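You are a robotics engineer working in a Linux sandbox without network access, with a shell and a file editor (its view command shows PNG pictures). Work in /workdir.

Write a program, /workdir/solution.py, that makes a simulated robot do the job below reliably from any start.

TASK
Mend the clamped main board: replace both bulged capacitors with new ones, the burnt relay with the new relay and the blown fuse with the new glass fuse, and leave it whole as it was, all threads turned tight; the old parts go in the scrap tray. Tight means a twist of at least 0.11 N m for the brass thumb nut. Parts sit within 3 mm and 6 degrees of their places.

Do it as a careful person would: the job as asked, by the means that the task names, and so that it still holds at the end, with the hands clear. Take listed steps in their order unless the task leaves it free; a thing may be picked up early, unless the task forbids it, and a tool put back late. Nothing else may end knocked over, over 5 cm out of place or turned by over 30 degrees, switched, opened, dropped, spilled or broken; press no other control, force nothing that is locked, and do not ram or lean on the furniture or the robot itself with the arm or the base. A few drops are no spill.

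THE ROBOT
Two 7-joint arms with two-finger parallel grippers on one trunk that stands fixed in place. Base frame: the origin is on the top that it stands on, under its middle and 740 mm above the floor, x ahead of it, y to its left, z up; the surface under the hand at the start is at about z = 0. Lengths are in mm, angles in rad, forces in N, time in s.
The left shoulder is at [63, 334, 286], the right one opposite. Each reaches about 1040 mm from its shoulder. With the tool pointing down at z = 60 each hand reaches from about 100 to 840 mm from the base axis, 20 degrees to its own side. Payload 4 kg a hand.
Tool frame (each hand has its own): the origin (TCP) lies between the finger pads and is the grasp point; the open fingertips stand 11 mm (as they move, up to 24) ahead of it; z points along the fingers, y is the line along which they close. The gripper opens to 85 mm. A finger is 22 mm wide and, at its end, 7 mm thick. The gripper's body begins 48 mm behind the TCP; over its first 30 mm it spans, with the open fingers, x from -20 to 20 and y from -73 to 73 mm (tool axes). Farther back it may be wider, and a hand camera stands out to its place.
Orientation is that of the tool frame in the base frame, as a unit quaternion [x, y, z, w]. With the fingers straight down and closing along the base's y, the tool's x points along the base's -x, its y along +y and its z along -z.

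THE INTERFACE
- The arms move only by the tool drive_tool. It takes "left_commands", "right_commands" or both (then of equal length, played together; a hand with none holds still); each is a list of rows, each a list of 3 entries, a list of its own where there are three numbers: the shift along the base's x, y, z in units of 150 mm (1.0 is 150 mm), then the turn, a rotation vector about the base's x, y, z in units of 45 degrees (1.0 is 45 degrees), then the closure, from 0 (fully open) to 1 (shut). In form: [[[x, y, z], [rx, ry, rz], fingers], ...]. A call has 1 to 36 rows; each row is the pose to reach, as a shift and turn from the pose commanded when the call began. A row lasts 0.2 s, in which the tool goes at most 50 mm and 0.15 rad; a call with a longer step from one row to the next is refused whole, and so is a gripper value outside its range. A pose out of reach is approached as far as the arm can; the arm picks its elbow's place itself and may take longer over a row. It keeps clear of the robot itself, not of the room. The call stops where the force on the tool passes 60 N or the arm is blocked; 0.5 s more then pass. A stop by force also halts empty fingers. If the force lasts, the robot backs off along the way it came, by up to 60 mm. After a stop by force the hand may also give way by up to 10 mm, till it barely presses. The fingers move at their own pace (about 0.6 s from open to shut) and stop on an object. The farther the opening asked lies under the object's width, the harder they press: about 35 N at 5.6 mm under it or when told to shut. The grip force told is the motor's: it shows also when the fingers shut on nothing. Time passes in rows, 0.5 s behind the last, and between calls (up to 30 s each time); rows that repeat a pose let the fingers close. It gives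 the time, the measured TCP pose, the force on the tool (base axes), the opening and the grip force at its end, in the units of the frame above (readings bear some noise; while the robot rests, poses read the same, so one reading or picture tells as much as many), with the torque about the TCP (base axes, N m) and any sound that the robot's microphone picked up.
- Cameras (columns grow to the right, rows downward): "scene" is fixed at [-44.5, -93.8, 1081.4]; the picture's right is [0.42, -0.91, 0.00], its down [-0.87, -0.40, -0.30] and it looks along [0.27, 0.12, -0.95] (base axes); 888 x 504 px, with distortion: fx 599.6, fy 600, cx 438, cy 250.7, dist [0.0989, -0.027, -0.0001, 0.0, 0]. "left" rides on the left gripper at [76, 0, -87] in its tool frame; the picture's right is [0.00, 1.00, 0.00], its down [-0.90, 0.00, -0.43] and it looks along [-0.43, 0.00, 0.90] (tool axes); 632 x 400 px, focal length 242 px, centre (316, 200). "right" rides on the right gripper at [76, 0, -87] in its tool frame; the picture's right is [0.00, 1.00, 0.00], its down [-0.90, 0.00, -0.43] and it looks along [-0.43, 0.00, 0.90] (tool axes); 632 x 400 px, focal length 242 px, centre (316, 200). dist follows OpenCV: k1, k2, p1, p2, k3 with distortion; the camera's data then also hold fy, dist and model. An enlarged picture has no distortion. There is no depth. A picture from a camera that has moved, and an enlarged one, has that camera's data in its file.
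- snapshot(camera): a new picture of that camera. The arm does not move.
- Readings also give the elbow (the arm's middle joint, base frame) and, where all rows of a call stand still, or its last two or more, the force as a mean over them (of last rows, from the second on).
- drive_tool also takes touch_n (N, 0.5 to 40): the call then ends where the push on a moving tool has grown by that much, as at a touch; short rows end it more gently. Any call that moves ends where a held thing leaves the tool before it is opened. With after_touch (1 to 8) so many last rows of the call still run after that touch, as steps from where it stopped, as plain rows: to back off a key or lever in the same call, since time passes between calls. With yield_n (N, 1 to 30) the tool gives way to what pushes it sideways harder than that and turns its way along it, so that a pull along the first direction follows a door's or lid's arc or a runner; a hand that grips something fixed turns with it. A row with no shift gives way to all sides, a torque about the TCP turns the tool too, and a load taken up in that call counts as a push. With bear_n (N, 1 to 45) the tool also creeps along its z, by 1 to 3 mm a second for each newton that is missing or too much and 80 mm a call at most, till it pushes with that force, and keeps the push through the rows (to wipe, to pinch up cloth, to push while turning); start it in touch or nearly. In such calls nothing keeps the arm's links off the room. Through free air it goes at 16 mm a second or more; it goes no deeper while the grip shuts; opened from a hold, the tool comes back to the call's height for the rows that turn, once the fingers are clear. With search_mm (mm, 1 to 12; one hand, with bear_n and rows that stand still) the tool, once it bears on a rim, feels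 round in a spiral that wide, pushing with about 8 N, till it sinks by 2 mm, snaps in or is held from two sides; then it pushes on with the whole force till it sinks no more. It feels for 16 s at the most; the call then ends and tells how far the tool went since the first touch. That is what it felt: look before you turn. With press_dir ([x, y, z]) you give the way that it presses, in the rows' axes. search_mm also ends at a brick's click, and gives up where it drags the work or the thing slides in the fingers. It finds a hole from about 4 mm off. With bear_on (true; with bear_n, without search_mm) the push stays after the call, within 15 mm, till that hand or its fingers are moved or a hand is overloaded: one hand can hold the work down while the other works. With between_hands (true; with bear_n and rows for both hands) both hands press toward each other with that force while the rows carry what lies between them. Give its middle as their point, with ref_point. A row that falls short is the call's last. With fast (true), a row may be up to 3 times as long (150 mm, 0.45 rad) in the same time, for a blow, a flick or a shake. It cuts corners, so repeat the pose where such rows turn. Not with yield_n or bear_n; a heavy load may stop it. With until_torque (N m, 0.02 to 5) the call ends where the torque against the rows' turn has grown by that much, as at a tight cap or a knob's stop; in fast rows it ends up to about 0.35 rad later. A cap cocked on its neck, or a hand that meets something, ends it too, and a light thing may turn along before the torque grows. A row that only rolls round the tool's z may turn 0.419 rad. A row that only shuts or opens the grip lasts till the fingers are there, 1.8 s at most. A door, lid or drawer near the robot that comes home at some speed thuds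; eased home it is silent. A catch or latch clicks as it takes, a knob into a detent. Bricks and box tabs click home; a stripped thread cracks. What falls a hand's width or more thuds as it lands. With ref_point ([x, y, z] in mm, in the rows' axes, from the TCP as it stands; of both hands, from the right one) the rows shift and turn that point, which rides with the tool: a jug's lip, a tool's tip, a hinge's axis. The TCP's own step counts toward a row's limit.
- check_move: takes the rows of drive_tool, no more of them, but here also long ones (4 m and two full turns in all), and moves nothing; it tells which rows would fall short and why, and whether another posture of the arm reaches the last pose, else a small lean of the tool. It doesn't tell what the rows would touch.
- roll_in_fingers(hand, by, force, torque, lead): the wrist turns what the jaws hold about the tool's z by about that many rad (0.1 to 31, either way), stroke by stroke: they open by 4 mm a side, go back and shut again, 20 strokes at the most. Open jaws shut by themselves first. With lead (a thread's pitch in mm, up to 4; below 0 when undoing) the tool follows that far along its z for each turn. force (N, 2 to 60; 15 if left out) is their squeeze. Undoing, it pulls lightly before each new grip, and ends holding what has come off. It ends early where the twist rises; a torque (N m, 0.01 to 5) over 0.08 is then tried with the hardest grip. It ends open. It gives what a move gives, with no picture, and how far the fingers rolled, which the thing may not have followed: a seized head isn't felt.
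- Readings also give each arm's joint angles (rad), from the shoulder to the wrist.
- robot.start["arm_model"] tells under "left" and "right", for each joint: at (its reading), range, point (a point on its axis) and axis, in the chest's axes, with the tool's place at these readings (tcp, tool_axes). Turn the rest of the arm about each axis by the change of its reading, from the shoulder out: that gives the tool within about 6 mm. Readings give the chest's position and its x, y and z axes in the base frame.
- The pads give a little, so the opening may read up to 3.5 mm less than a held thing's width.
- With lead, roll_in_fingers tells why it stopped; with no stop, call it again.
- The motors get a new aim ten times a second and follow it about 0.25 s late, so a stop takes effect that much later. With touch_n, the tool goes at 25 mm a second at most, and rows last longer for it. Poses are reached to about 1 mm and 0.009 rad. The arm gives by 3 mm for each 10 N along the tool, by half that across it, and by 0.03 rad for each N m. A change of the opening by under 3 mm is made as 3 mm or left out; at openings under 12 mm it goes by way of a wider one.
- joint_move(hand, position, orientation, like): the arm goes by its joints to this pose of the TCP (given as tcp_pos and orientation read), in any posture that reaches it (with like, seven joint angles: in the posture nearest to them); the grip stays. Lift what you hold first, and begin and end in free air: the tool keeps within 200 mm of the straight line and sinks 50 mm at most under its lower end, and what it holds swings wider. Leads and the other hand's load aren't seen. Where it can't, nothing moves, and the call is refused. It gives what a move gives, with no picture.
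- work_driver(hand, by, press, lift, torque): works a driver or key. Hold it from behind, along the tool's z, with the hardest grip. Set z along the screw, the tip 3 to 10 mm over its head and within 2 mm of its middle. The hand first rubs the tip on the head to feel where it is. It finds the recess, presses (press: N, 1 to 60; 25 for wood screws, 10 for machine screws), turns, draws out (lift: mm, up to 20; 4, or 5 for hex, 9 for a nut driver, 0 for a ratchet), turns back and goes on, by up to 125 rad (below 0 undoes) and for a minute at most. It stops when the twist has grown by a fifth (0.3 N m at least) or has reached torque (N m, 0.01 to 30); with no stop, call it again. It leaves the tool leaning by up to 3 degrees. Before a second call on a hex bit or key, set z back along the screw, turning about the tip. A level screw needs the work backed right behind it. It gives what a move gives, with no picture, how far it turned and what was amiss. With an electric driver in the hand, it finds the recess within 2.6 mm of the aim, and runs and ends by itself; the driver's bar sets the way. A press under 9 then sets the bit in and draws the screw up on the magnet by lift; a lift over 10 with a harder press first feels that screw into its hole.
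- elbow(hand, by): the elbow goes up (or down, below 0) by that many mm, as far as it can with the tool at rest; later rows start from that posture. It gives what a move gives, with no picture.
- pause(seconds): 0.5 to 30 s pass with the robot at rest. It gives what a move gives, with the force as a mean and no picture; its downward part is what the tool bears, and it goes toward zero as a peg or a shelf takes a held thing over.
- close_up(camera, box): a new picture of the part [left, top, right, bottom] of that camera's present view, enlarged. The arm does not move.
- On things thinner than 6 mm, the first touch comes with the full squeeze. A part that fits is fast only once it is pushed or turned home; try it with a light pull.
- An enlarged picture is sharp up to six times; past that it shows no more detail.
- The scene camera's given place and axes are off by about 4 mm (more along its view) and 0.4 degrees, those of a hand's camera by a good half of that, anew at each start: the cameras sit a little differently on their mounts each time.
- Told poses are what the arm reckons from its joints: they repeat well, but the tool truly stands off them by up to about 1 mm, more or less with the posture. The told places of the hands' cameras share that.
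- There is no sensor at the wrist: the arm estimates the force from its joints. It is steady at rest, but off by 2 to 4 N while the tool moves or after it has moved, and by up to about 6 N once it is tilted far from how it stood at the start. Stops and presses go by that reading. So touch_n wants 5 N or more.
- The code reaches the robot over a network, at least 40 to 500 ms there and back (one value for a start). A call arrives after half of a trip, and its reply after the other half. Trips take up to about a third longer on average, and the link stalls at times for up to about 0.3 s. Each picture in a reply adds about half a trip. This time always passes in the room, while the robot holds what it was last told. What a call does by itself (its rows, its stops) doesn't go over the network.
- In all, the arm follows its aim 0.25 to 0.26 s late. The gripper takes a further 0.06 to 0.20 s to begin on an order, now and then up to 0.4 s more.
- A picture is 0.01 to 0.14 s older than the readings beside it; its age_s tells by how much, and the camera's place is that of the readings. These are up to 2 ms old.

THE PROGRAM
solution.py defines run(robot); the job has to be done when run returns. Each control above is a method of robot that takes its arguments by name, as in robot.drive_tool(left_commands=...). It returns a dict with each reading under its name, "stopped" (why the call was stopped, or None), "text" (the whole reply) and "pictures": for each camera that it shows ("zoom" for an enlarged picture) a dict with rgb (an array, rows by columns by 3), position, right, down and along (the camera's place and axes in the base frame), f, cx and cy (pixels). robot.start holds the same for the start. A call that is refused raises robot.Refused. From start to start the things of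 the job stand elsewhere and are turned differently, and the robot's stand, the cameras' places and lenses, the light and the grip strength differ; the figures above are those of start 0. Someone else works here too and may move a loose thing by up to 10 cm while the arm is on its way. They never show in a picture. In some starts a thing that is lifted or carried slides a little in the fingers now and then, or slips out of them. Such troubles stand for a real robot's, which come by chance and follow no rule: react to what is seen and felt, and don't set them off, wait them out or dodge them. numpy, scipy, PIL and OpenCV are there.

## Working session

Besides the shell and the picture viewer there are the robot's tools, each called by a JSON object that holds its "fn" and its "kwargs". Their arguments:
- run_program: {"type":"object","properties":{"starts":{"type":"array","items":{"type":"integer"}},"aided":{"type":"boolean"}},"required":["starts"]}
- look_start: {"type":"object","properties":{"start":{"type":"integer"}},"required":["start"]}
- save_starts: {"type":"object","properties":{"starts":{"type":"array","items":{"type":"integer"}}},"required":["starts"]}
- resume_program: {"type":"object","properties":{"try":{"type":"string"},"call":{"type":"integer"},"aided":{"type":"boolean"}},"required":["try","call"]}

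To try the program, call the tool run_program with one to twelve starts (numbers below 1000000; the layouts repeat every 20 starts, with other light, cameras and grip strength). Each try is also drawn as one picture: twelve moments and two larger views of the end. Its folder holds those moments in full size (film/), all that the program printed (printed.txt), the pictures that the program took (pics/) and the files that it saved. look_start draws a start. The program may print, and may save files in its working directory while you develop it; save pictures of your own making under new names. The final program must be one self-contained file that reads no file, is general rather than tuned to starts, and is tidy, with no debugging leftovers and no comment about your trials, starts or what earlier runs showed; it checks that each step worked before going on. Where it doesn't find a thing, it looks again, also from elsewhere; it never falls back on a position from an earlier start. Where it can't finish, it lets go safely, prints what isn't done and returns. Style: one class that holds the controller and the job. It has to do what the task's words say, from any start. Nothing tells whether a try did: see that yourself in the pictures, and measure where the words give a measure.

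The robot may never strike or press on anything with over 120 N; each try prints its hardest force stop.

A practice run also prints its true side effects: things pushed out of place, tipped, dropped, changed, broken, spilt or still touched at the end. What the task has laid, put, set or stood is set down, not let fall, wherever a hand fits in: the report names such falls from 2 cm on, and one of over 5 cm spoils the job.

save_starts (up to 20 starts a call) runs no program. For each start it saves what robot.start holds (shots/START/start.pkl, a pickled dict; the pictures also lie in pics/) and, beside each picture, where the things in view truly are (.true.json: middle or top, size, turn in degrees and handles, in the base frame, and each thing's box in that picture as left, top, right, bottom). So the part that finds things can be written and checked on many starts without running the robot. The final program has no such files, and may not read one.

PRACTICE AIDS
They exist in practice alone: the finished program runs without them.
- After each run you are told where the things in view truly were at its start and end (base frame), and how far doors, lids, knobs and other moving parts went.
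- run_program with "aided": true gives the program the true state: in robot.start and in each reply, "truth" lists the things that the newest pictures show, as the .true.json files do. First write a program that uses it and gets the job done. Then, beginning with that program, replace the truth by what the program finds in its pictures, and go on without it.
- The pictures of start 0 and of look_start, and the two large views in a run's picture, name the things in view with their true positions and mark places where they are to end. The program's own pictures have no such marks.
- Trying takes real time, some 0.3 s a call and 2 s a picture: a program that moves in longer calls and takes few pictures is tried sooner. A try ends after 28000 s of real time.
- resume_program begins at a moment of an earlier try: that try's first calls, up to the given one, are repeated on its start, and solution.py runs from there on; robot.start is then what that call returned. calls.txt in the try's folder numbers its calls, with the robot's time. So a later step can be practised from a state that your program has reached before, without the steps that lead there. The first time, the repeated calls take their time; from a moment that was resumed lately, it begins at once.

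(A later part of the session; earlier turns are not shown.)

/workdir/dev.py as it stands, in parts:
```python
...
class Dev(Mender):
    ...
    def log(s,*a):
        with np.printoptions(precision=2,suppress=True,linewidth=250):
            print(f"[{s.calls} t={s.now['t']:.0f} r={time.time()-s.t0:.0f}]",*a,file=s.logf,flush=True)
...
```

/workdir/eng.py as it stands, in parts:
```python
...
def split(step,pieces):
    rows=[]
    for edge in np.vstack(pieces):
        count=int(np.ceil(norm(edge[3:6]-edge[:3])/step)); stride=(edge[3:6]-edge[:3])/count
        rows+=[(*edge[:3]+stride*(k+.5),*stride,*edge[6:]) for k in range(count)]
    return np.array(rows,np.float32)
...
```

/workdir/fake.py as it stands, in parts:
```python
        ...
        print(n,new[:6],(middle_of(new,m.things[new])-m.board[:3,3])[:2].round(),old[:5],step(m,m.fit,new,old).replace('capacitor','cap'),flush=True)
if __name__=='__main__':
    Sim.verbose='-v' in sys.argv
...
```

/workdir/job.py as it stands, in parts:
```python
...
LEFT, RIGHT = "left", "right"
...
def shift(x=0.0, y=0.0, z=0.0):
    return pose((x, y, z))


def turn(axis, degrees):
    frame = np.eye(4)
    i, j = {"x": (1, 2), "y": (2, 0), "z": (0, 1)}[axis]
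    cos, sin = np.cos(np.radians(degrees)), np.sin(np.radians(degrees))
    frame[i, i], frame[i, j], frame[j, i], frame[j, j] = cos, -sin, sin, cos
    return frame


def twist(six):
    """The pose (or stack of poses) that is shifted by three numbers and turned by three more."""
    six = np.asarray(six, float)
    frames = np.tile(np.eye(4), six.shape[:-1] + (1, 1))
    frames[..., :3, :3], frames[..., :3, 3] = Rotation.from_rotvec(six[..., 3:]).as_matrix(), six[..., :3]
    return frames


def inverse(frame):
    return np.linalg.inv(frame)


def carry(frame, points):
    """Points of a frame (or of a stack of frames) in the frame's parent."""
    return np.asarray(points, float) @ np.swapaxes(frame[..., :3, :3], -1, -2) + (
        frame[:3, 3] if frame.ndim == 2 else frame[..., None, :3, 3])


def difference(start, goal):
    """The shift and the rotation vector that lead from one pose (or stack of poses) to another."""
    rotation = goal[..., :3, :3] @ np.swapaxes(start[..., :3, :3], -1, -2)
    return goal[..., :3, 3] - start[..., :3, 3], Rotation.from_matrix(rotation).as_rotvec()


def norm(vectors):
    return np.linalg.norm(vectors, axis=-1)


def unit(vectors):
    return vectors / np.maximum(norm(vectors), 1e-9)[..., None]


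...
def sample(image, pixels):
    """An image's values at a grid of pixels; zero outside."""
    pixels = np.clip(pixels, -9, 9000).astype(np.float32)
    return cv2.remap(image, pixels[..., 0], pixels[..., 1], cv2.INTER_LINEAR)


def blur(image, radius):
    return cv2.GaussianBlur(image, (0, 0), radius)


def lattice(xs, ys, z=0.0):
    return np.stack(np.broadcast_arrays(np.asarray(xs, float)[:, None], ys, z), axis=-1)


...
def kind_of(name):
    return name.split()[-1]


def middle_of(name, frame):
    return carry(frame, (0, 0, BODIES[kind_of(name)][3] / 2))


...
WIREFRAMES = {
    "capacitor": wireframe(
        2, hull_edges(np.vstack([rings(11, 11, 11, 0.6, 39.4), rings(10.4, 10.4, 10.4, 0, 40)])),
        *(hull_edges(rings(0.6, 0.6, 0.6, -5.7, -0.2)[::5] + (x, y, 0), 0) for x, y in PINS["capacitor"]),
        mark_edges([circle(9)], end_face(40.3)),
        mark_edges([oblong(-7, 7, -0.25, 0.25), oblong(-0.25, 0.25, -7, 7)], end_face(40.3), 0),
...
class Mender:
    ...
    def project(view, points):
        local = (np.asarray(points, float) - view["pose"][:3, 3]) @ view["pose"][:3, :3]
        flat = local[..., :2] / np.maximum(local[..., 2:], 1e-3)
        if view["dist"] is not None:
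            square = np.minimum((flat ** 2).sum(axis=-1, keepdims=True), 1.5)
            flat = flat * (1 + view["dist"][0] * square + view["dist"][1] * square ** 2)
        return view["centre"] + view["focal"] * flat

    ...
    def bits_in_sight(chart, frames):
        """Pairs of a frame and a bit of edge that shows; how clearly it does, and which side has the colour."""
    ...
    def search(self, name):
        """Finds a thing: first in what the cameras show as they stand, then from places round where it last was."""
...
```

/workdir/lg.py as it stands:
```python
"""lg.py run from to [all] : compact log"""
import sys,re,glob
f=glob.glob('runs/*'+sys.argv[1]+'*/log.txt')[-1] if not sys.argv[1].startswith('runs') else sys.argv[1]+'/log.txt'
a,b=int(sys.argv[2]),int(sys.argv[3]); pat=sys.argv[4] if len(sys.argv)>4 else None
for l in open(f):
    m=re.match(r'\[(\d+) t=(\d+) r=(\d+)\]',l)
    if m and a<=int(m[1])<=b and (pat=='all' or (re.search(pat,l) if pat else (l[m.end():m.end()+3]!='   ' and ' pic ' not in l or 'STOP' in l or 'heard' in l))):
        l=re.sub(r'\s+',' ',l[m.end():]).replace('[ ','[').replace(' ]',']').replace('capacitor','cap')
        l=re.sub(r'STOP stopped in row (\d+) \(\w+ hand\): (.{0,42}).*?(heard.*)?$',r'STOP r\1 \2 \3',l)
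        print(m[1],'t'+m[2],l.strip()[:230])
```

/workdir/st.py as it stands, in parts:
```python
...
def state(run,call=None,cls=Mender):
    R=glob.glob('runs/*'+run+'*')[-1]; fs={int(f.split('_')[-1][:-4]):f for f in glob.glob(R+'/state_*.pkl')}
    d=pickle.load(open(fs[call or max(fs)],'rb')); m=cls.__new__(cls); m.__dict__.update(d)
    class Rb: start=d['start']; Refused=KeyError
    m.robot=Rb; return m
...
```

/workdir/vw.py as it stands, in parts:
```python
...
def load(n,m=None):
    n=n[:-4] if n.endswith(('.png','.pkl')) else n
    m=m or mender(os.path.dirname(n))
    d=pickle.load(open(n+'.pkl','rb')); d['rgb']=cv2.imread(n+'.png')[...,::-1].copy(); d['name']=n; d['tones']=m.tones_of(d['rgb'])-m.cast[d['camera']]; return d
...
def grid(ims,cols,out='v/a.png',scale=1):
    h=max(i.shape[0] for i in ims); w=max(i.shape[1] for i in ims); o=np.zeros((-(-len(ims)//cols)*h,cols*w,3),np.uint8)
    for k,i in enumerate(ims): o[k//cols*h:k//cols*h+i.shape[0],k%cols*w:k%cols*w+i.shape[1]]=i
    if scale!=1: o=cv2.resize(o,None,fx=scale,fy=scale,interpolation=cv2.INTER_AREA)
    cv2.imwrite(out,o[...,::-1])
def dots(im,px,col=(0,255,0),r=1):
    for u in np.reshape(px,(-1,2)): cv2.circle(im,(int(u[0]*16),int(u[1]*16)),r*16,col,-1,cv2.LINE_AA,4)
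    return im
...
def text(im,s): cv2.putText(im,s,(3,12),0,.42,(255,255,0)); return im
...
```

```bash
cd /workdir && python3 lg.py 018_start409 248 276 all | grep -v ' pic ' | cut -c1-130; python3 lg.py 018_start409 200 216 all | grep -v ' pic ' | cut -c1-130 | head -0; python3 lg.py 018_start409 180 200 'take|close_on|hold|reach_for' | grep -v ' pic ' | cut -c1-130
```

```text
248 t593 j l 0 rest/work_with [381.1 483.6 370.] F [0. -2.3 -1.5] Tz 0.01 op 34.0
249 t595 d r 2 convey/approach [336.7 -163.5 148.8] F [0.7 -0.2 -2.1] Tz 0.13 op 22.1
250 t601 d r 26 convey/approach [190.6 85.1 148.2] F [-1.1 -1.2 -1.] Tz 0.06 op 22.1
251 t602 d r 1 convey/approach [190.4 85. 133.8] F [0.7 0. 1.1] Tz 0.06 op 22.1
252 t602 hold first new cap mid [-1.22 0.3 22.04] d [-1.59 -0.08 -1.14] [0.11 -0.61 1.58] 0.34
253 t602 holes [190.34 85.05 35.5] [0. 0. 0.]
254 t604 d r 1 plug_in/fit [190.4 83.5 131.9] F [0.9 0.6 0.] Tz -0.04 op 22.1
255 t605 d r 2 press_home/plug_in [189.9 83.5 85.2] F [0.8 0.8 1.3] Tz 0.04 op 22.1
256 t607 d r 4 press_home/plug_in [190.8 83.1 81.6] F [0.1 -0.7 0.1] Tz 0.12 op 22.1
257 t614 d r 30 press_home/plug_in [191.3 83.5 79.6] F [0.3 0.1 4.3] Tz -0.03 op 22.1
258 t616 d r 8 press_home/plug_in [191.4 83.6 79.6] F [-1.6 -2.1 11.8] Tz -0.06 op 22.1
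259 t617 d r 5 press_home/plug_in [191.3 83.6 79.5] F [-1.8 -3.1 16.] Tz -0.01 op 22.1
260 t619 d r 5 press_home/plug_in [191.2 83.7 79.5] F [-2.1 -3.8 18.4] Tz -0.02 op 22.1
261 t620 d r 1 press_home/plug_in [191.2 83.4 79.7] F [0.5 1.8 0.4] Tz 0.03 op 22.1
262 t621 d r 3 plug_in/fit [190.5 82.8 132.2] F [-0.4 0.1 -1.4] Tz -0.02 op 22.1
263 t621 hold first new cap mid [-1.52 0.55 22.46] d [-0.3 0.24 0.42] [-0.08 -1.42 -0.72] 0.35
264 t621 holes [190.04 85.15 35.5] [-0.3 0.1 0.]
265 t624 d r 1 plug_in/fit [190.6 83.8 132.7] F [-0.9 0.4 -1.1] Tz -0.02 op 22.1
266 t625 d r 2 press_home/plug_in [190.3 83.5 85.9] F [0.2 0. 0.8] Tz 0.1 op 22.1
267 t626 d r 4 press_home/plug_in [190.8 83.7 81.8] F [-0.5 0. 0.5] Tz 0.14 op 22.1
268 t633 d r 30 press_home/plug_in [190. 83.6 79.7] F [1.2 0.7 2.5] Tz 0.06 op 22.1
269 t635 d r 9 press_home/plug_in [190.2 83.7 77.6] F [0.7 -0.4 9.4] Tz 0.01 op 22.1
270 t638 d r 8 press_home/plug_in [189.9 83.7 76.5] F [1. -1.8 13.8] Tz 0.02 op 22.1
271 t639 d r 6 press_home/plug_in [190.3 84. 74.6] F [0.5 -2.1 15.4] Tz 0.09 op 22.1 heard: snap
272 t640 d r 1 press_home/plug_in [190.4 84. 74.6] F [0.2 1.6 1.6] Tz 0.09 op 22.1
273 t641 d r 1 set_fingers/release [190.3 83.8 74.4] F [0. 0.4 0.7] Tz 0.05 op 32.3
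274 t642 d r 3 release/plug_in [190.5 84.1 130.] F [-0.5 -0.2 -0.8] Tz -0.1 op 32.3
275 t650 j r 0 approach/view_from [185.1 86.3 141.5] F [0.8 0.2 0.] Tz -0.16 op 32.3
276 t650 stripe True 0.49
276 t650 STEP scrap second bulged cap
180 t445 d r 1 reach_for/take [190.5 31.1 137.9] F [1.2 0.2 0.3] Tz -0.07 op 63.6
181 t446 d r 2 reach_for/take [190.4 30.6 107.8] F [-0.6 -1.3 0.4] Tz 0.07 op 63.6
182 t447 d r 5 reach_for/take [190.2 31.1 83.3] F [-1. 0.9 0.6] Tz -0.07 op 63.6
183 t449 d r 1 set_fingers/close_on [190.1 31.4 83.2] F [-0.8 1. 2.6] Tz 0.06 op 52.1
184 t450 d r 4 take/pick_up [190.3 30.7 96.7] F [0.2 0.1 -3.5] Tz -0.12 op 52.1
185 t450 hold cover mid [-0.59 -0.21 24.22] d [-0.54 -0.21 0.47] [0.21 0.11 -0.01] 0.48
186 t452 d r 1 take_cover_off [190.8 31.5 97.2] F [0.3 0.2 -2.8] Tz 0.01 op 52.1
187 t463 d r 27 slide_cover/take_cover_off [190.6 -177.8 96.8] F [-2.2 0.4 -1.3] Tz 0.05 op 52.1
190 t480 hold cover mid [-0.89 -1.02 24.56] d [-0.3 -0.81 0.34] [-0.26 -0.1 -0.31] 0.48
200 t497 d l 1 set_fingers/reach_for [413.8 364.1 370.1] F [-1.3 -0.9 0.2] Tz -0.03 op 33.6
```

```bash
cd /workdir && export OMP_NUM_THREADS=1 && cat vw.py; grep -h "hold .* bulged\|hold burnt" runs/018*/log.txt | sed 's/.*hold //; s/\[ */[/g; s/  */ /g' | awk 'NR%2==1' | cut -c1-70 | head -24; python3 - <<'EOF'
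from st import *
for s in range(408,420):
    m=state('018_start%d'%s)
    print(s,*[np.r_[E[:3,3],np.degrees(difference(np.eye(4),E)[1])].round(1) for E in m.mount_error.values()],m.bias[LEFT][:3,3].round(1))
EOF
grep -n "pic" runs/018_start409/log.txt | grep "^[0-9]*:\[2[4-6]" | cut -c1-100
```

```text
import pickle,cv2,numpy as np,glob,json,os
from job import *
np.set_printoptions(precision=2,suppress=True,linewidth=200)
def mender(folder):
    class R: start=pickle.load(open('shots/0/start.pkl','rb'))
    m=Mender(R)
    for c in m.cast:
        m.cast[c]=m.colour_cast({'rgb':cv2.imread(f'{folder}/pics/000_{c}.png')[...,::-1]}) if os.path.exists(f'{folder}/pics/000_{c}.png') else m.cast[c]*0
    return m
def load(n,m=None):
    n=n[:-4] if n.endswith(('.png','.pkl')) else n
    m=m or mender(os.path.dirname(n))
    d=pickle.load(open(n+'.pkl','rb')); d['rgb']=cv2.imread(n+'.png')[...,::-1].copy(); d['name']=n; d['tones']=m.tones_of(d['rgb'])-m.cast[d['camera']]; return d
def plane(v,F,u0,u1,w0,w1,res,step=10,gain=1):
    U,W=np.meshgrid(np.arange(u0,u1,res),np.arange(w0,w1,res)); uv=Mender.project(v,carry(F,np.stack([U,W,0*U],-1))).astype(np.float32)
    im=cv2.remap(v['rgb'],uv[...,0],uv[...,1],1); im=np.clip(im.astype(float)*gain,0,255).astype(np.uint8); o=im.copy()
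    for k in range(-(-u0//step)*step,u1,step): c=int((k-u0)/res); cv2.line(o,(c,0),(c,9999),(0,255,255),1); cv2.putText(im,str(k),(c,10),0,.33,(255,255,0))
    for k in range(-(-w0//step)*step,w1,step): c=int((k-w0)/res); cv2.line(o,(0,c),(9999,c),(0,255,255),1); cv2.putText(im,str(k),(0,c),0,.33,(255,255,0))
    return cv2.addWeighted(im,.8,o,.2,0)
def grid(ims,cols,out='v/a.png',scale=1):
    h=max(i.shape[0] for i in ims); w=max(i.shape[1] for i in ims); o=np.zeros((-(-len(ims)//cols)*h,cols*w,3),np.uint8)
    for k,i in enumerate(ims): o[k//cols*h:k//cols*h+i.shape[0],k%cols*w:k%cols*w+i.shape[1]]=i
    if scale!=1: o=cv2.resize(o,None,fx=scale,fy=scale,interpolation=cv2.INTER_AREA)
    cv2.imwrite(out,o[...,::-1])
def dots(im,px,col=(0,255,0),r=1):
    for u in np.reshape(px,(-1,2)): cv2.circle(im,(int(u[0]*16),int(u[1]*16)),r*16,col,-1,cv2.LINE_AA,4)
    return im
def overlay(m,v,kind,F,crop=None,gain=1):
    im=np.clip(v['rgb']*float(gain),0,255).astype(np.uint8).copy(); P,n,s=m.edges_of(v,kind,F); u=m.project(v,carry(F,P)); dots(im,u)
    dots(im,m.project(v,carry(F,[(0,0,-6)])),(255,0,0),3); dots(im,m.project(v,carry(F,[(-BODIES[kind][0],0,BODIES[kind][3])])),(255,0,255),3)
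    if crop:
        c=(u.min(0)+u.max(0))/2; r=max(np.ptp(u,axis=0).max()*.62,10); M=np.array([[crop/2/r,0,crop/2-c[0]*crop/2/r],[0,crop/2/r,crop/2-c[1]*crop/2/r]])
        im=cv2.warpAffine(im,M,(crop,crop),flags=cv2.INTER_LINEAR)
    return im
def calibrated(f):
    m=mender(f)
    for h in OTHER:
        V=[load(x,m) for x in sorted(glob.glob(f+f'/v*cal_{h}.png'))]
        if V: G=V[0]['board']@shift(z=COVER_TOP-47.5); m.found=m.calibrate(h,[(v,m.read_dots(v,G)) for v in V],G)
    return m
def loadc(x,m): v=load(x,m); v['pose']=v['told']@m.mount_error.get(v['camera'],np.eye(4)); return v
def text(im,s): cv2.putText(im,s,(3,12),0,.42,(255,255,0)); return im
def compare(m,v,kind,F,size=150,mid=None):
    eye,rays,col,cnt=m.patch(v,kind,middle_of(kind,F) if mid is None else mid); r=m.render(kind,F,eye,rays)
    return cv2.resize((np.dstack([r,col,col*0+(1-cnt)*.5])*255).astype(np.uint8),(size,size))
first bulged capacitor mid [-1.32 0.32 26.93] d [-0.78 0.32 4.03] [-0.
second bulged capacitor mid [0.76 0.17 21.74] d [0.79 0.17 -1.36] [0.0
burnt relay mid [-0.09 -0.3 23.3 ] d [-0.09 -0.3 0.3 ] [-0.05 -1.1 0.2
first bulged capacitor mid [-1.15 0.51 24.92] d [-1.21 0.51 1.52] [-0.
second bulged capacitor mid [1.75 0.23 22.26] d [1.5 0.23 -1.34] [0.52
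burnt relay mid [-0.19 -0.19 23.54] d [-0.24 -0.19 0.44] [0.08 -0.47 0
first bulged capacitor mid [-1.06 0.46 25.71] d [-1.34 0.46 2.21] [-0.
first bulged capacitor mid [-1.15 -0.54 25.04] d [-1. -0.54 2.34] [-0.
second bulged capacitor mid [1.22 -0.4 22.16] d [1.3 -0.4 -0.54] [-0.0
burnt relay mid [-0.85 0.34 24.3 ] d [-0.69 0.34 1.5 ] [-0.44 -0.83 0.
first bulged capacitor mid [-1.07 0.09 25.02] d [-1.17 0.09 1.92] [-0.
second bulged capacitor mid [1.43 0.33 22.75] d [1.06 0.33 -0.65] [-0.
burnt relay mid [-1.15 -0.24 24.16] d [-1.02 -0.24 1.26] [-0.5 -0.34 0
first bulged capacitor mid [-0.16 1.2 23.66] d [-0.78 1.2 0.76] [0.01 
second bulged capacitor mid [-0.68 0.51 25.63] d [-1.03 0.51 2.33] [-0
burnt relay mid [-0.33 -0.1 23.41] d [-0.49 -0.1 0.81] [-0.6 -1.51 0.2
first bulged capacitor mid [1.28 -0.37 22.27] d [1.26 -0.37 -0.94] [0.
second bulged capacitor mid [0.38 -0.09 22.95] d [0.46 -0.09 -0.45] [-
burnt relay mid [-1.31 -0.64 25.35] d [-1.5 -0.64 1.95] [-0.43 -0.59 0
first bulged capacitor mid [-1.05 0.25 24.84] d [-1.08 0.25 2.04] [0.3
second bulged capacitor mid [-0.53 0.9 24.89] d [-0.53 0.9 1.69] [-0.1
first bulged capacitor mid [-5.19 -2.61 21.42] d [-3.47 0.39 4.26] [-0
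second bulged capacitor mid [-0.68 1.09 24.36] d [-0.45 1.09 1.16] [0.
first bulged capacitor mid [-1.36 1.05 24.55] d [-1.29 1.05 1.75] [0.0
408 [-0.1 -0.1 -0.8 -0.1  0.   0. ] [ 0.5 -0.5  2.2  0.  -0.  -0. ] [0.4 0.5 0. ]
409 [ 0.9  1.3 -1.4  0.1 -0.1 -0. ] [ 0.1 -0.4 -0.1 -0.  -0.  -0. ] [-0.2 -0.1  0. ]
410 [ 1.3  1.   1.2  0.1 -0.1 -0. ] [-0.1  1.8 -0.1  0.   0.   0. ] [-0.5  4.   0. ]
411 [-1.4 -3.2  7.  -0.   0.   0. ] [-1.8  1.8  2.4 -0.2 -0.   0. ] [-0.   1.8  0. ]
412 [ 0.7  0.3 -2.3  0.1  0.  -0. ] [ 0.3  0.4  3.2 -0.1  0.1  0.1] [0.  1.3 0. ]
413 [ 1.6 -0.2  0.2 -0.   0.1  0. ] [-0.4 -0.8  0.1 -0.1  0.1  0. ] [-0.2 -0.1  0. ]
414 [ 3.6  2.4  3.4 -0.1  0.1 -0. ] [ 1.2 -0.3  3.8  0.   0.1  0. ] [-0.1  0.4  0. ]
415 [ 2.7  1.3 -0.5  0.   0.1 -0. ] [-0.2  1.3  3.9  0.2  0.1  0.1] [-0.3  0.2  0. ]
416 [ 0.6  1.1  1.5 -0.  -0.  -0. ] [ 0.1  0.  -1.2  0.1  0.2  0.1] [-0.4 -0.2  0. ]
417 [-0.4 -0.6  3.9  0.1 -0.1 -0. ] [-0.1  1.4  4.1 -0.   0.2  0.1] [-0.3  0.6  0. ]
418 [ 1.4  0.4  0.3 -0.   0.2  0.1] [ 0.4  1.  -1.3  0.1  0.   0. ] [-0.6  0.4  0. ]
419 [-1.6  0.5 -0.  -0.1  0.1  0. ] [-1.  -1.4 -1.7  0.  -0.1 -0.1] [ 0.9 -1.7  0. ]
26:[25 t=71 r=101] pic v012_study_cover_set_up
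27:[26 t=71 r=102] pic v013_study_cover_set_up
272:[241 t=578 r=898] pic v054_sight_in_hand_first_new_capacitor
279:[247 t=586 r=912] pic v055_measure_hold_first_new_capacitor
285:[252 t=602 r=936] pic v056_measure_hold_first_new_capacitor
287:[253 t=602 r=940] pic v057_find_holes_first_new_capacitor
298:[263 t=621 r=963] pic v058_measure_hold_first_new_capacitor
300:[264 t=621 r=967] pic v059_find_holes_first_new_capacitor
```

```bash
cd /workdir && export OMP_NUM_THREADS=1 && cat >> vw.py <<'EOF'
def wire(m,v,name,F,col=(0,255,0),im=None,gain=1.6,r=1):
    im=np.clip(v['rgb']*float(gain),0,255).astype(np.uint8).copy() if im is None else im
    ch={**v,'bits':WIREFRAMES[kind_of(name)][1],'kind':kind_of(name),'tinted':True}; w,b,c,s=m.bits_in_sight(ch,F[None])
    return dots(im,m.project(v,carry(F,ch['bits'][b,:3])),col,r)
EOF
cat > t3.py <<'EOF'
from st import *
m=state('018_start409',276); ims=[]
for a,b in (('v056_measure_hold','v057_find_holes'),('v058_measure_hold','v059_find_holes')):
    v=load(f'runs/018_start409/{a}_first_new_capacitor',m); w=load(f'runs/018_start409/{b}_first_new_capacitor',m)
    name,g=w['held'][RIGHT]; F=v['tool'][RIGHT]@g; print(middle_of(name,g),g[:3,2],v['focal'])
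    ims.append(wire(m,v,name,F)); ims.append(np.clip(w['rgb']*1.3,0,255).astype(np.uint8))
grid(ims,2,scale=1.25)
EOF
python3 t3.py
```

```text
[-1.22  0.3  22.04] [-0.02  0.   -1.  ] [880.5 880.5]
[-1.52  0.55 22.46] [ 0. -0. -1.] [865.6 865.6]
```

View /workdir/v/a.png

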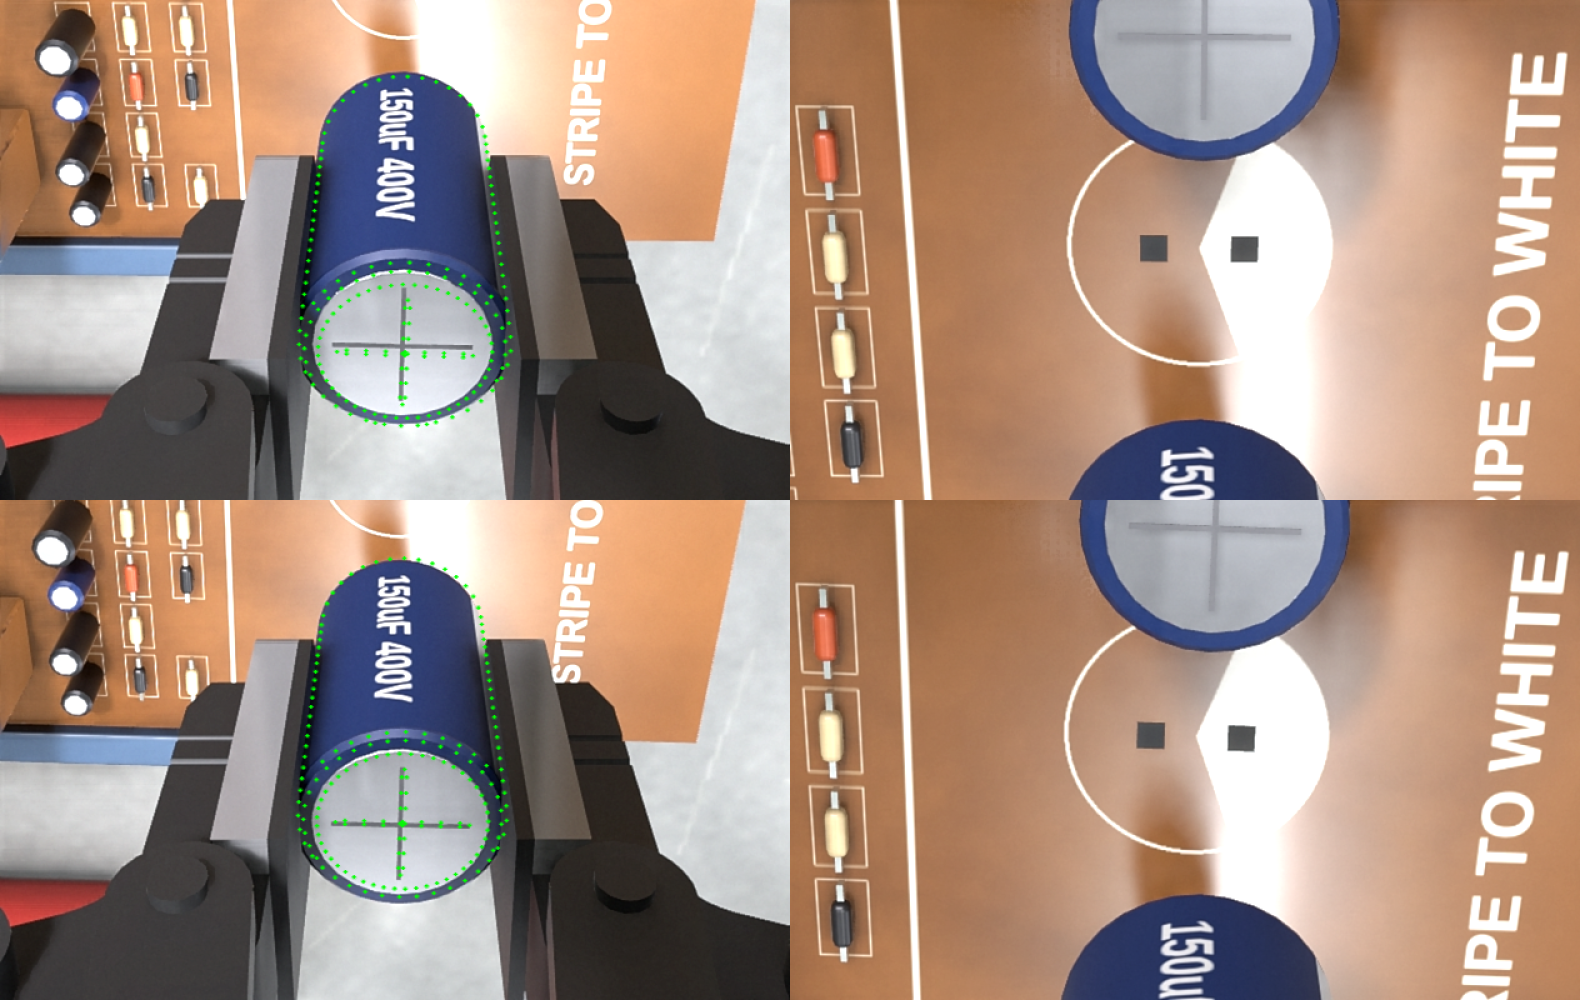

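```bash
cd /workdir && export OMP_NUM_THREADS=1 && cat > t3.py <<'EOF'
from st import *
def radial(m,v,F,z,r0,r1,chan,angles):
    rs=np.arange(r0,r1,.02); out=[]
    for a in np.radians(angles):
        P=np.c_[rs*np.cos(a),rs*np.sin(a),z+0*rs]; px=m.project(v,carry(F,P))
        if px.min()<2 or (px>(629,397)).any(): continue
        p=sample(chan,px[None])[0]; g=np.abs(np.gradient(blur(p[None],4)[0])); r=rs[g.argmax()]; out.append((r*np.cos(a),r*np.sin(a)))
    return np.array(out)
def circ(p):
    r=least_squares(lambda c:norm(p-c[:2])-c[2],[0,0,10],loss='cauchy',f_scale=.05); return r.x,np.median(np.abs(r.fun))
for s in range(408,420):
    m=state('018_start%d'%s)
    for f in sorted(glob.glob('runs/018_start%d/v*shows_stripe*.png'%s))[:2]:
        v=load(f,m); name=f.split('stripe_')[1][:-4].replace('_',' '); F=m.bias[v['camera']]@v['things'][name]
        red=blur(v['rgb'][...,0].astype(np.float32),.6)
        p=radial(m,v,F,40.3,7.8,10.3,red,range(0,360,5)); c,e=circ(p); p=radial(m,v,F@shift(*c[:2]),40.3,8.4,9.9,red,range(0,360,5)); c2,e=circ(p)
        print(s,v['camera'],(c[:2]+c2[:2]).round(2),'r',c2[2].round(3),e.round(3),'eye',(v['pose'][:3,3]-F[:3,3]).round(),v['rgb'][200,316])
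ims=[]
for s in (409,413,419):
    m=state('018_start%d'%s); f=sorted(glob.glob('runs/018_start%d/v*shows_stripe*.png'%s))[0]; v=load(f,m); name=f.split('stripe_')[1][:-4].replace('_',' '); F=m.bias[v['camera']]@v['things'][name]
    ims.append(wire(m,v,name,F,gain=1.2)[:,150:480])
grid(ims,3,scale=1.6)
EOF
python3 t3.py
```

```text
408 left [-0.58  0.21] r 9.069 0.044 eye [-74. -89. 147.] [19 26 46]
408 left [0.02 0.17] r 9.62 0.199 eye [-74. -89. 147.] [13 17 34]
409 right [ 0.01 -0.44] r 8.927 0.036 eye [-103.   48.  147.] [137 136 140]
409 left [0.54 0.12] r 9.048 0.047 eye [-73. -87. 148.] [28 36 57]
412 right [0.95 0.55] r 9.116 0.064 eye [-111.    1.  145.] [27 27 48]
412 right [ 0.37 -0.56] r 9.66 0.07 eye [-69.  86. 145.] [19 22 38]
413 left [-0.68  0.19] r 8.866 0.032 eye [-74. -87. 145.] [14 18 38]
413 left [-1.12 -0.06] r 8.855 0.04 eye [-74. -87. 145.] [13 18 32]
415 right [-0.18  0.36] r 9.087 0.057 eye [-99. -47. 145.] [135 136 128]
415 left [ 0.13 -0.41] r 9.612 0.103 eye [-74. -86. 148.] [29 38 68]
416 right [-0.39  0.24] r 8.881 0.034 eye [-104.   50.  147.] [171 164 154]
416 right [ 0.36 -0.4 ] r 8.843 0.03 eye [-73.  89. 147.] [26 32 47]
417 left [-0.17 -0.66] r 8.957 0.048 eye [-71. -86. 144.] [26 31 53]
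418 left [ 0.04 -0.38] r 8.946 0.058 eye [-73. -87. 147.] [26 31 58]
419 left [-0.01  0.36] r 8.953 0.041 eye [-72. -87. 147.] [23 31 63]
419 left [0.22 0.28] r 9.098 0.04 eye [-74. -87. 146.] [19 25 51]
```

View /workdir/v/a.png

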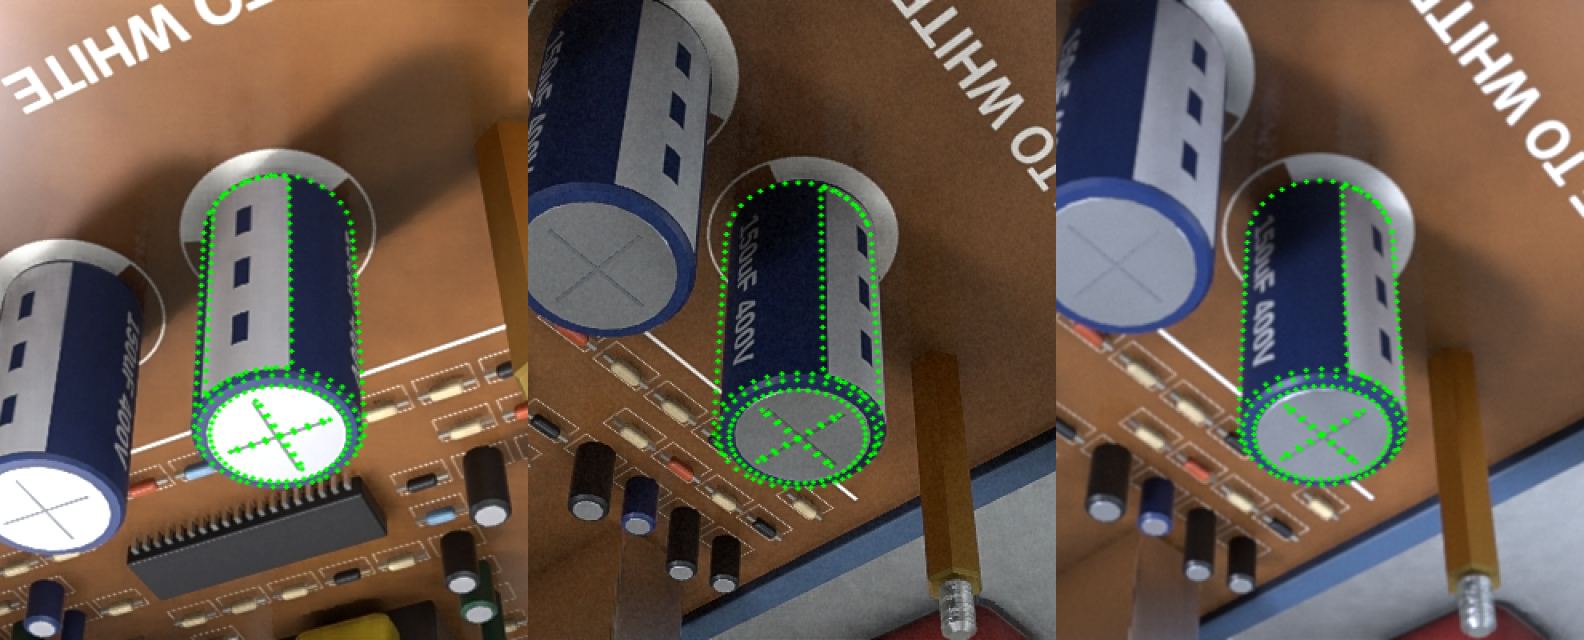

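```bash
cd /workdir && export OMP_NUM_THREADS=1 && cat > t3.py <<'EOF'
from st import *
ims=[]
for s,ks in ((412,(0,6)),(415,(0,7)),(418,(3,9)),(416,(0,)),(417,(0,))):
    m=state('018_start%d'%s); fs=sorted(glob.glob('runs/018_start%d/v*find_holes*capacitor.png'%s))
    for k in ks:
        w=load(fs[k],m); n=int(os.path.basename(fs[k])[1:4]); v=load(glob.glob('runs/018_start%d/v%03d*.png'%(s,n-1))[0],m)
        name,g=w['held'][v['camera']]; F=v['tool'][v['camera']]@g
        ims.append(text(wire(m,v,name,F,gain=1.3)[30:380,190:440].copy(),f'{s} {k}'))
grid(ims,4,scale=1.6)
EOF
python3 t3.py
```

```text
(no output)
```

View /workdir/v/a.png

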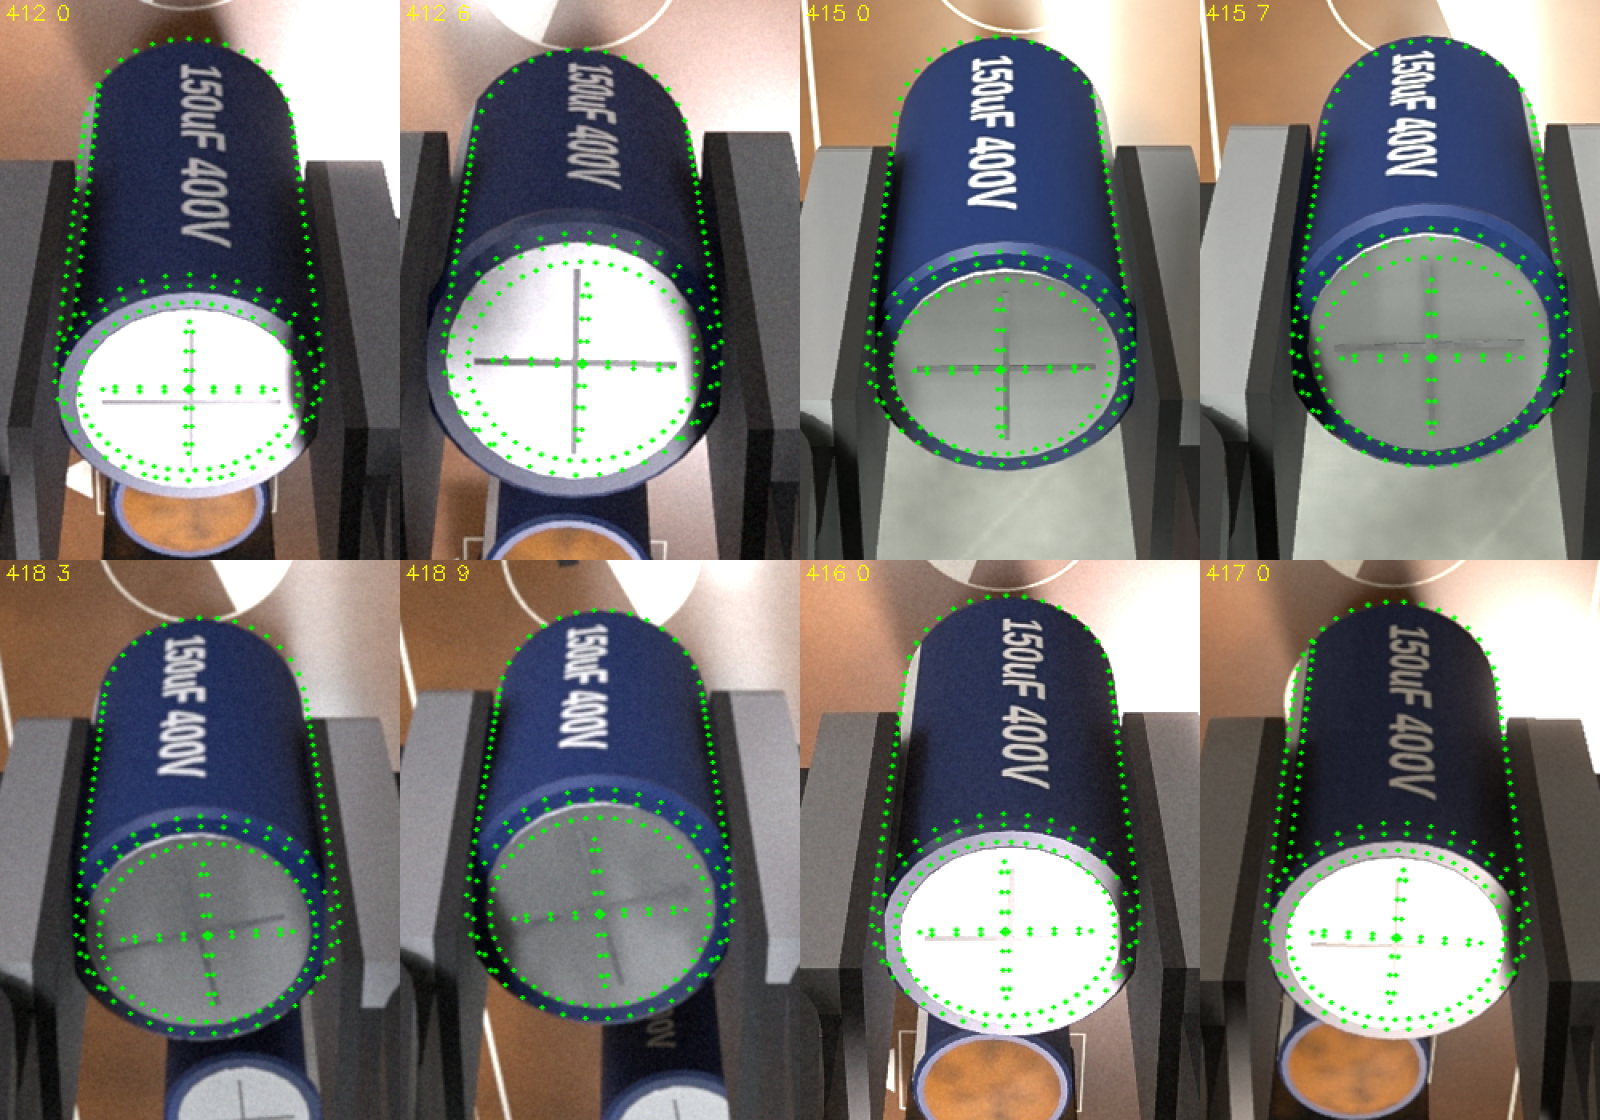

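```bash
cd /workdir && export OMP_NUM_THREADS=1 && cat > h1.py <<'EOF'
from st import *
V=lambda s: np.array(s.split(),float)
def cases(run):
    out=[]
    for R in sorted(glob.glob('runs/%s_*'%run)):
        if not os.path.exists(R+'/log.txt'): continue
        m=state(R[5:]); cur=None; pics=[]
        for l in open(R+'/log.txt'):
            if a:=re.search(r'pic (\S+)',l): pics.append(a[1])
            if a:=re.search(r'\[(\d+) .* d (\w) \d+ press_home/(plug_in|push_in) \[(.*?)\] F \[(.*?)\]',l):
                if cur is None:
                    cur=[]; out.append(dict(R=R,m=m,hold=[p for p in pics if 'measure_hold' in p][-1],holes=pics[-1],z=cur))
                cur.append((V(a[4]),'snap' in l))
            else: cur=None
    for c in out:
        c['v']=load(c['R']+'/'+c['hold'],c['m']); w=load(c['R']+'/'+c['holes'],c['m']); h=c['hand']=c['v']['camera']
        c['name'],g=w['held'][h]; c['old']=c['v']['tool'][h]@g; c['prior']=c['v']['tool'][h]@c['v']['held'][h][1]; c['tool']=c['v']['tool'][h]
        c['ok']=any(s for _,s in c['z']); c['end']=c['z'][-1][0]
    return out
def by_disc(self,view,frame,dbg=None):
    rgb=blur(view['rgb'].astype(np.float32),0.8); eye=view['pose'][:3,3]
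    top=shift(z=40.3)
    def change(frames,a,b,image): return sample(image,self.project(view,carry(frames,a)))-sample(image,self.project(view,carry(frames,b)))
    def ring(r,z,arcs): return np.c_[r*np.cos(arcs),r*np.sin(arcs),z+0*arcs]
    def best(frames,scores): return frames[np.argmax(scores)]
    def root(x): return x/np.sqrt(np.abs(x)+10)
    whole=np.arange(48)*np.pi/24
    for span in (1,0.5,0.15,0.05):
        g=max(0.1,0.3*span)
        x,y,_=carry(inverse(frame),eye); near=np.arctan2(y,x)+np.linspace(-1.15,1.15,25)
        ray=unit(carry(frame,(0,0,40))-eye); side=unit(np.cross(ray,frame[:3,2])); axes=np.array([side,np.cross(ray,side),ray])
        steps=np.array(list(product(np.linspace(-1.5,1.5,11),np.linspace(-3,3,21),np.linspace(-8,8,9))))*span*(1,1,1 if span>.2 else 2)
        frames=twist(np.c_[steps@axes,0*steps])@frame
        s=root(change(frames,ring(9-g,40.3,whole),ring(9+g,40.3,whole),rgb[...,0].copy())).mean(axis=1)
        frame=best(frames,s); s1=s.max()
        turns=np.array(list(product(np.linspace(-10,10,41),np.linspace(-2,2,9))))*span*np.pi/180@np.array([side,np.cross(frame[:3,2],side)])
        pivot=shift(*carry(frame,(0,0,40.3))); frames=pivot@twist(np.c_[0*turns,turns])@inverse(pivot)@frame
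        s=root(norm(change(frames,ring(FR-g,FZ+g,near),ring(FR+g,FZ-g,near),rgb))).mean(axis=1)
        frame=best(frames,s); s2=s.max()
    frames=frame@twist(np.outer(np.radians(np.arange(-25,25.1,.5)),np.eye(6)[5]))
    arm=lambda y: np.vstack([carry(turn('z',a),lattice(np.arange(2,6.6,.5),[y],40.3)[:,0]) for a in range(0,360,90)])
    s=root(np.minimum(change(frames,arm(.6),arm(0),rgb[...,0].copy()),change(frames,arm(-.6),arm(0),rgb[...,0].copy()))).mean(axis=1)
    if dbg is not None: dbg+= [s1,s2,s.max()]
    return best(frames,s)
FR,FZ=10.7,0.3
if __name__=='__main__':
    C=[c for c in cases('018') if 'cap' in c['name']]; ims=[]
    for k,c in enumerate(C):
        d=[]; F=by_disc(c['m'],c['v'],c['old'],d); T=inverse(c['tool']); g=T@F; o=T@c['old']
        true=c['end'][2]-35.5-(0 if c['ok'] else 5)
        lev=lambda g: (g[:3,3]@-g[:3,2])
        print(c['R'][-3:],c['hand'][0],'ok' if c['ok'] else '--','old %.1f new %.1f'%(lev(o)-true,lev(g)-true),'d',(g[:3,3]-o[:3,3]).round(1),'rot',np.degrees(difference(o,g)[1]).round(1),'tilt %.1f'%np.degrees(g[0,2]),np.round(d,1))
        ims.append(text(wire(c['m'],c['v'],c['name'],F,gain=1.3)[30:380,190:440].copy(),f"{c['R'][-3:]} {k}"))
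    pickle.dump(ims,open('v/ims.pkl','wb'))
EOF
time python3 h1.py | sed 's/\[ */[/g; s/  */ /g; s/ \]/]/g' | awk '{n[$1]++; if(n[$1]<=9||$3=="ok")print}'
```

```text
408 l ok old 3.0 new -0.4 d [1.8 0.1 -3.4] rot [-0.2 -2.5 0.] tilt -1.6 [4.8 7.3 3.8]
408 l -- old 5.3 new 3.0 d [1.9 -0.1 -2.5] rot [-0.1 -2.7 -1.5] tilt -1.0 [4.7 4.7 2.2]
408 l ok old 3.0 new 0.7 d [1.4 0.1 -2.3] rot [0.1 -2.6 1.] tilt 2.2 [4.5 7.1 3.]
409 r -- old 2.8 new 0.7 d [1.7 -0.3 -2.1] rot [-0. -1.9 -1.] tilt 0.7 [6.1 9.6 6.1]
409 r ok old 3.4 new 0.6 d [1.1 -0.3 -2.8] rot [0. -1.7 -0.5] tilt 2.0 [5.9 9.4 5.8]
409 l ok old 3.7 new 0.1 d [1.6 -0.7 -3.5] rot [0.1 -2.5 0.] tilt 2.0 [5.7 6.5 3.6]
412 r -- old 6.6 new 3.2 d [1.4 0. -3.5] rot [0.2 -0.5 -0.5] tilt -1.8 [6.6 6.4 8.]
412 r -- old 5.0 new 1.0 d [1.9 -0.1 -4.] rot [0.2 -0.7 1.5] tilt 0.3 [7. 6.5 8.4]
412 r -- old 5.7 new 0.6 d [3.6 -0.5 -4.9] rot [0.2 -0.8 1.] tilt 4.0 [7.2 6.4 8.8]
412 r -- old 7.0 new -0.0 d [3.2 -0.2 -6.9] rot [-0.4 -2.1 -0.5] tilt 4.3 [7.3 8.6 9.]
412 r -- old 10.0 new 0.5 d [4.7 0.4 -9.3] rot [-0.4 -4.1 1.] tilt 6.9 [7.3 6.8 9.7]
412 r -- old 12.0 new 0.6 d [5.4 -0.2 -10.9] rot [0.2 -4.5 0.] tilt 8.8 [7.4 7.3 9.8]
412 r -- old 12.0 new 0.4 d [5.7 -0.5 -10.9] rot [0.2 -4.2 -1.5] tilt 11.0 [7.2 8.2 9.3]
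412 r -- old 14.8 new 2.7 d [6.1 0.1 -11.] rot [1.3 -2.6 -5.4] tilt 14.2 [4. 8.6 5.]
412 r -- old 14.2 new -0.1 d [6.9 0.4 -12.8] rot [0.9 -3.1 -3.4] tilt 17.1 [3.3 9.8 3.9]
412 r ok old 11.7 new 0.8 d [5.6 0.8 -9.3] rot [-0.5 -3.2 -1.3] tilt 23.1 [6.8 8.6 6.]
412 r ok old 3.9 new 0.3 d [1.6 0.1 -3.7] rot [0.1 -2.4 -0.5] tilt -0.0 [6.5 5.1 8.1]
413 l -- old 2.1 new 0.6 d [1.8 0. -1.6] rot [0.3 0.4 0.5] tilt -1.6 [6.9 7.2 9.2]
413 l ok old 2.2 new 1.0 d [0.9 -0.6 -1.1] rot [0.3 0.9 0.5] tilt 0.8 [6.9 5.5 9.1]
413 l ok old 2.0 new 1.1 d [0.6 -0.2 -1.] rot [0.2 0.3 -0.] tilt -3.7 [7. 5.3 9.8]
415 r -- old 3.8 new 0.6 d [1.4 0.7 -3.1] rot [-0.3 -2.1 -0.5] tilt 2.2 [6. 9.6 3.]
415 r -- old 2.8 new -0.1 d [1.9 0.3 -2.8] rot [-0.1 -2.3 -1.5] tilt 3.0 [6.2 9.8 3.2]
415 r -- old 3.0 new -0.6 d [1.5 -0.2 -3.4] rot [-0.4 -2.4 2.] tilt 4.6 [6.3 10.3 3.1]
415 r -- old 7.1 new 2.9 d [1.8 0.2 -4.1] rot [-0.5 -2.7 1.5] tilt 4.3 [6.1 10.1 1.8]
415 r -- old 4.6 new 0.5 d [2.7 -0.5 -3.8] rot [-0.3 -2.4 0.5] tilt 6.9 [6. 9.8 2.1]
415 r -- old 4.5 new 0.3 d [2.4 -0.3 -3.9] rot [0.1 -2.5 -1.] tilt 8.6 [5.6 9.8 1.4]
415 r -- old 4.4 new -1.0 d [2.5 -0.2 -5.] rot [-0.4 -3. 3.] tilt 8.7 [5.8 10. 0.7]
415 r -- old 4.0 new -1.2 d [2.8 -0.3 -4.7] rot [0.2 -3.1 -1.5] tilt 8.6 [5.8 9.8 1.]
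415 r -- old 5.1 new 0.1 d [2.7 -0.3 -4.5] rot [0.2 -2.8 -0.5] tilt 10.0 [5.9 10.1 1.6]
415 r ok old 6.4 new 0.3 d [3.5 -0.2 -5.1] rot [-0.6 -2.5 1.4] tilt 17.6 [6.2 8. 1.7]
415 l ok old 3.8 new -0.2 d [1.7 0.3 -3.8] rot [-0. -2.7 0.] tilt 2.1 [4.9 5.1 2.2]
416 r -- old 1.9 new 0.9 d [0.5 0.3 -1.] rot [0.2 0.6 1.] tilt -0.8 [6.5 7.5 6.3]
416 r -- old 5.0 new 4.0 d [1.7 0.1 -1.] rot [-0. 0.1 -1.] tilt 0.6 [7. 6.6 7.8]
416 r -- old 1.4 new 1.2 d [0.6 0.4 -0.1] rot [-0. 0.2 1.] tilt 4.8 [7.2 7.1 7.4]
416 r ok old 2.2 new 1.5 d [0.7 -0. -0.7] rot [0.1 0.5 1.] tilt 7.1 [6.9 8.3 8.8]
416 r ok old 3.2 new 1.0 d [1.7 0.2 -2.3] rot [-0.4 -1.7 -0.] tilt -0.5 [5.7 5.9 7.1]
417 l -- old 0.3 new -0.3 d [0.2 -0.1 -0.6] rot [-0.1 0.8 -3.] tilt -1.2 [6.4 6.6 6.4]
417 l -- old -0.9 new -0.9 d [0.6 0.1 0.] rot [0.3 0.8 4.5] tilt -2.1 [6. 6.7 5.2]
417 l -- old 2.2 new 0.2 d [1.7 0. -1.9] rot [0.2 -0.1 -0.] tilt -0.7 [6.7 4.9 9.2]
417 l ok old 2.6 new 0.8 d [0.7 0.2 -1.8] rot [0.1 -0.8 0.] tilt -0.7 [7. 6.2 8.4]
418 l -- old 3.8 new 0.5 d [1.9 -0.1 -3.2] rot [-0.2 -2.2 -0.5] tilt 2.2 [5.8 9.3 1.7]
418 l ok old 4.0 new 0.4 d [1.8 -0.5 -3.3] rot [-0.2 -2.4 -0.5] tilt 5.4 [5.6 8.9 2.]
418 r -- old 0.2 new -0.4 d [1.4 0.1 -0.7] rot [0. 0.5 -7.] tilt 2.1 [4.8 6.6 2.1]
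418 r -- old 3.7 new 0.2 d [1.4 -0.6 -3.3] rot [0.3 -2.3 -10.] tilt 4.4 [4.5 5.5 1.9]
418 r -- old 3.8 new -0.8 d [1.7 -0.2 -4.3] rot [0.5 -2.5 -5.5] tilt 6.1 [5. 5.5 2.1]
418 r -- old 4.3 new -0.1 d [2.1 -0.1 -4.] rot [0.5 -2.4 -10.] tilt 6.1 [4.4 4.9 1.5]
418 r -- old 4.2 new -0.6 d [1.8 -0. -4.4] rot [1.3 -2.5 -9.4] tilt 9.1 [4.8 6.2 0.9]
418 r -- old 4.1 new -0.5 d [1.6 -0.5 -4.3] rot [0.9 -2.5 -8.5] tilt 9.1 [4.7 7. 0.3]
418 r -- old 4.2 new -0.5 d [2.5 0.3 -4.2] rot [0.3 -2.4 -5.] tilt 8.3 [4.6 6.5 0.6]
419 l ok old 2.3 new 0.9 d [1.2 0.3 -1.4] rot [0.1 -0.3 -0.5] tilt -0.5 [6.7 6.1 9.]
419 l ok old 2.5 new -0.5 d [1.2 0. -3.] rot [-0.1 -2.7 0.] tilt -3.3 [4.8 5.1 4.7]
real	0m27.326s
user	0m23.469s
sys	0m4.679s
```

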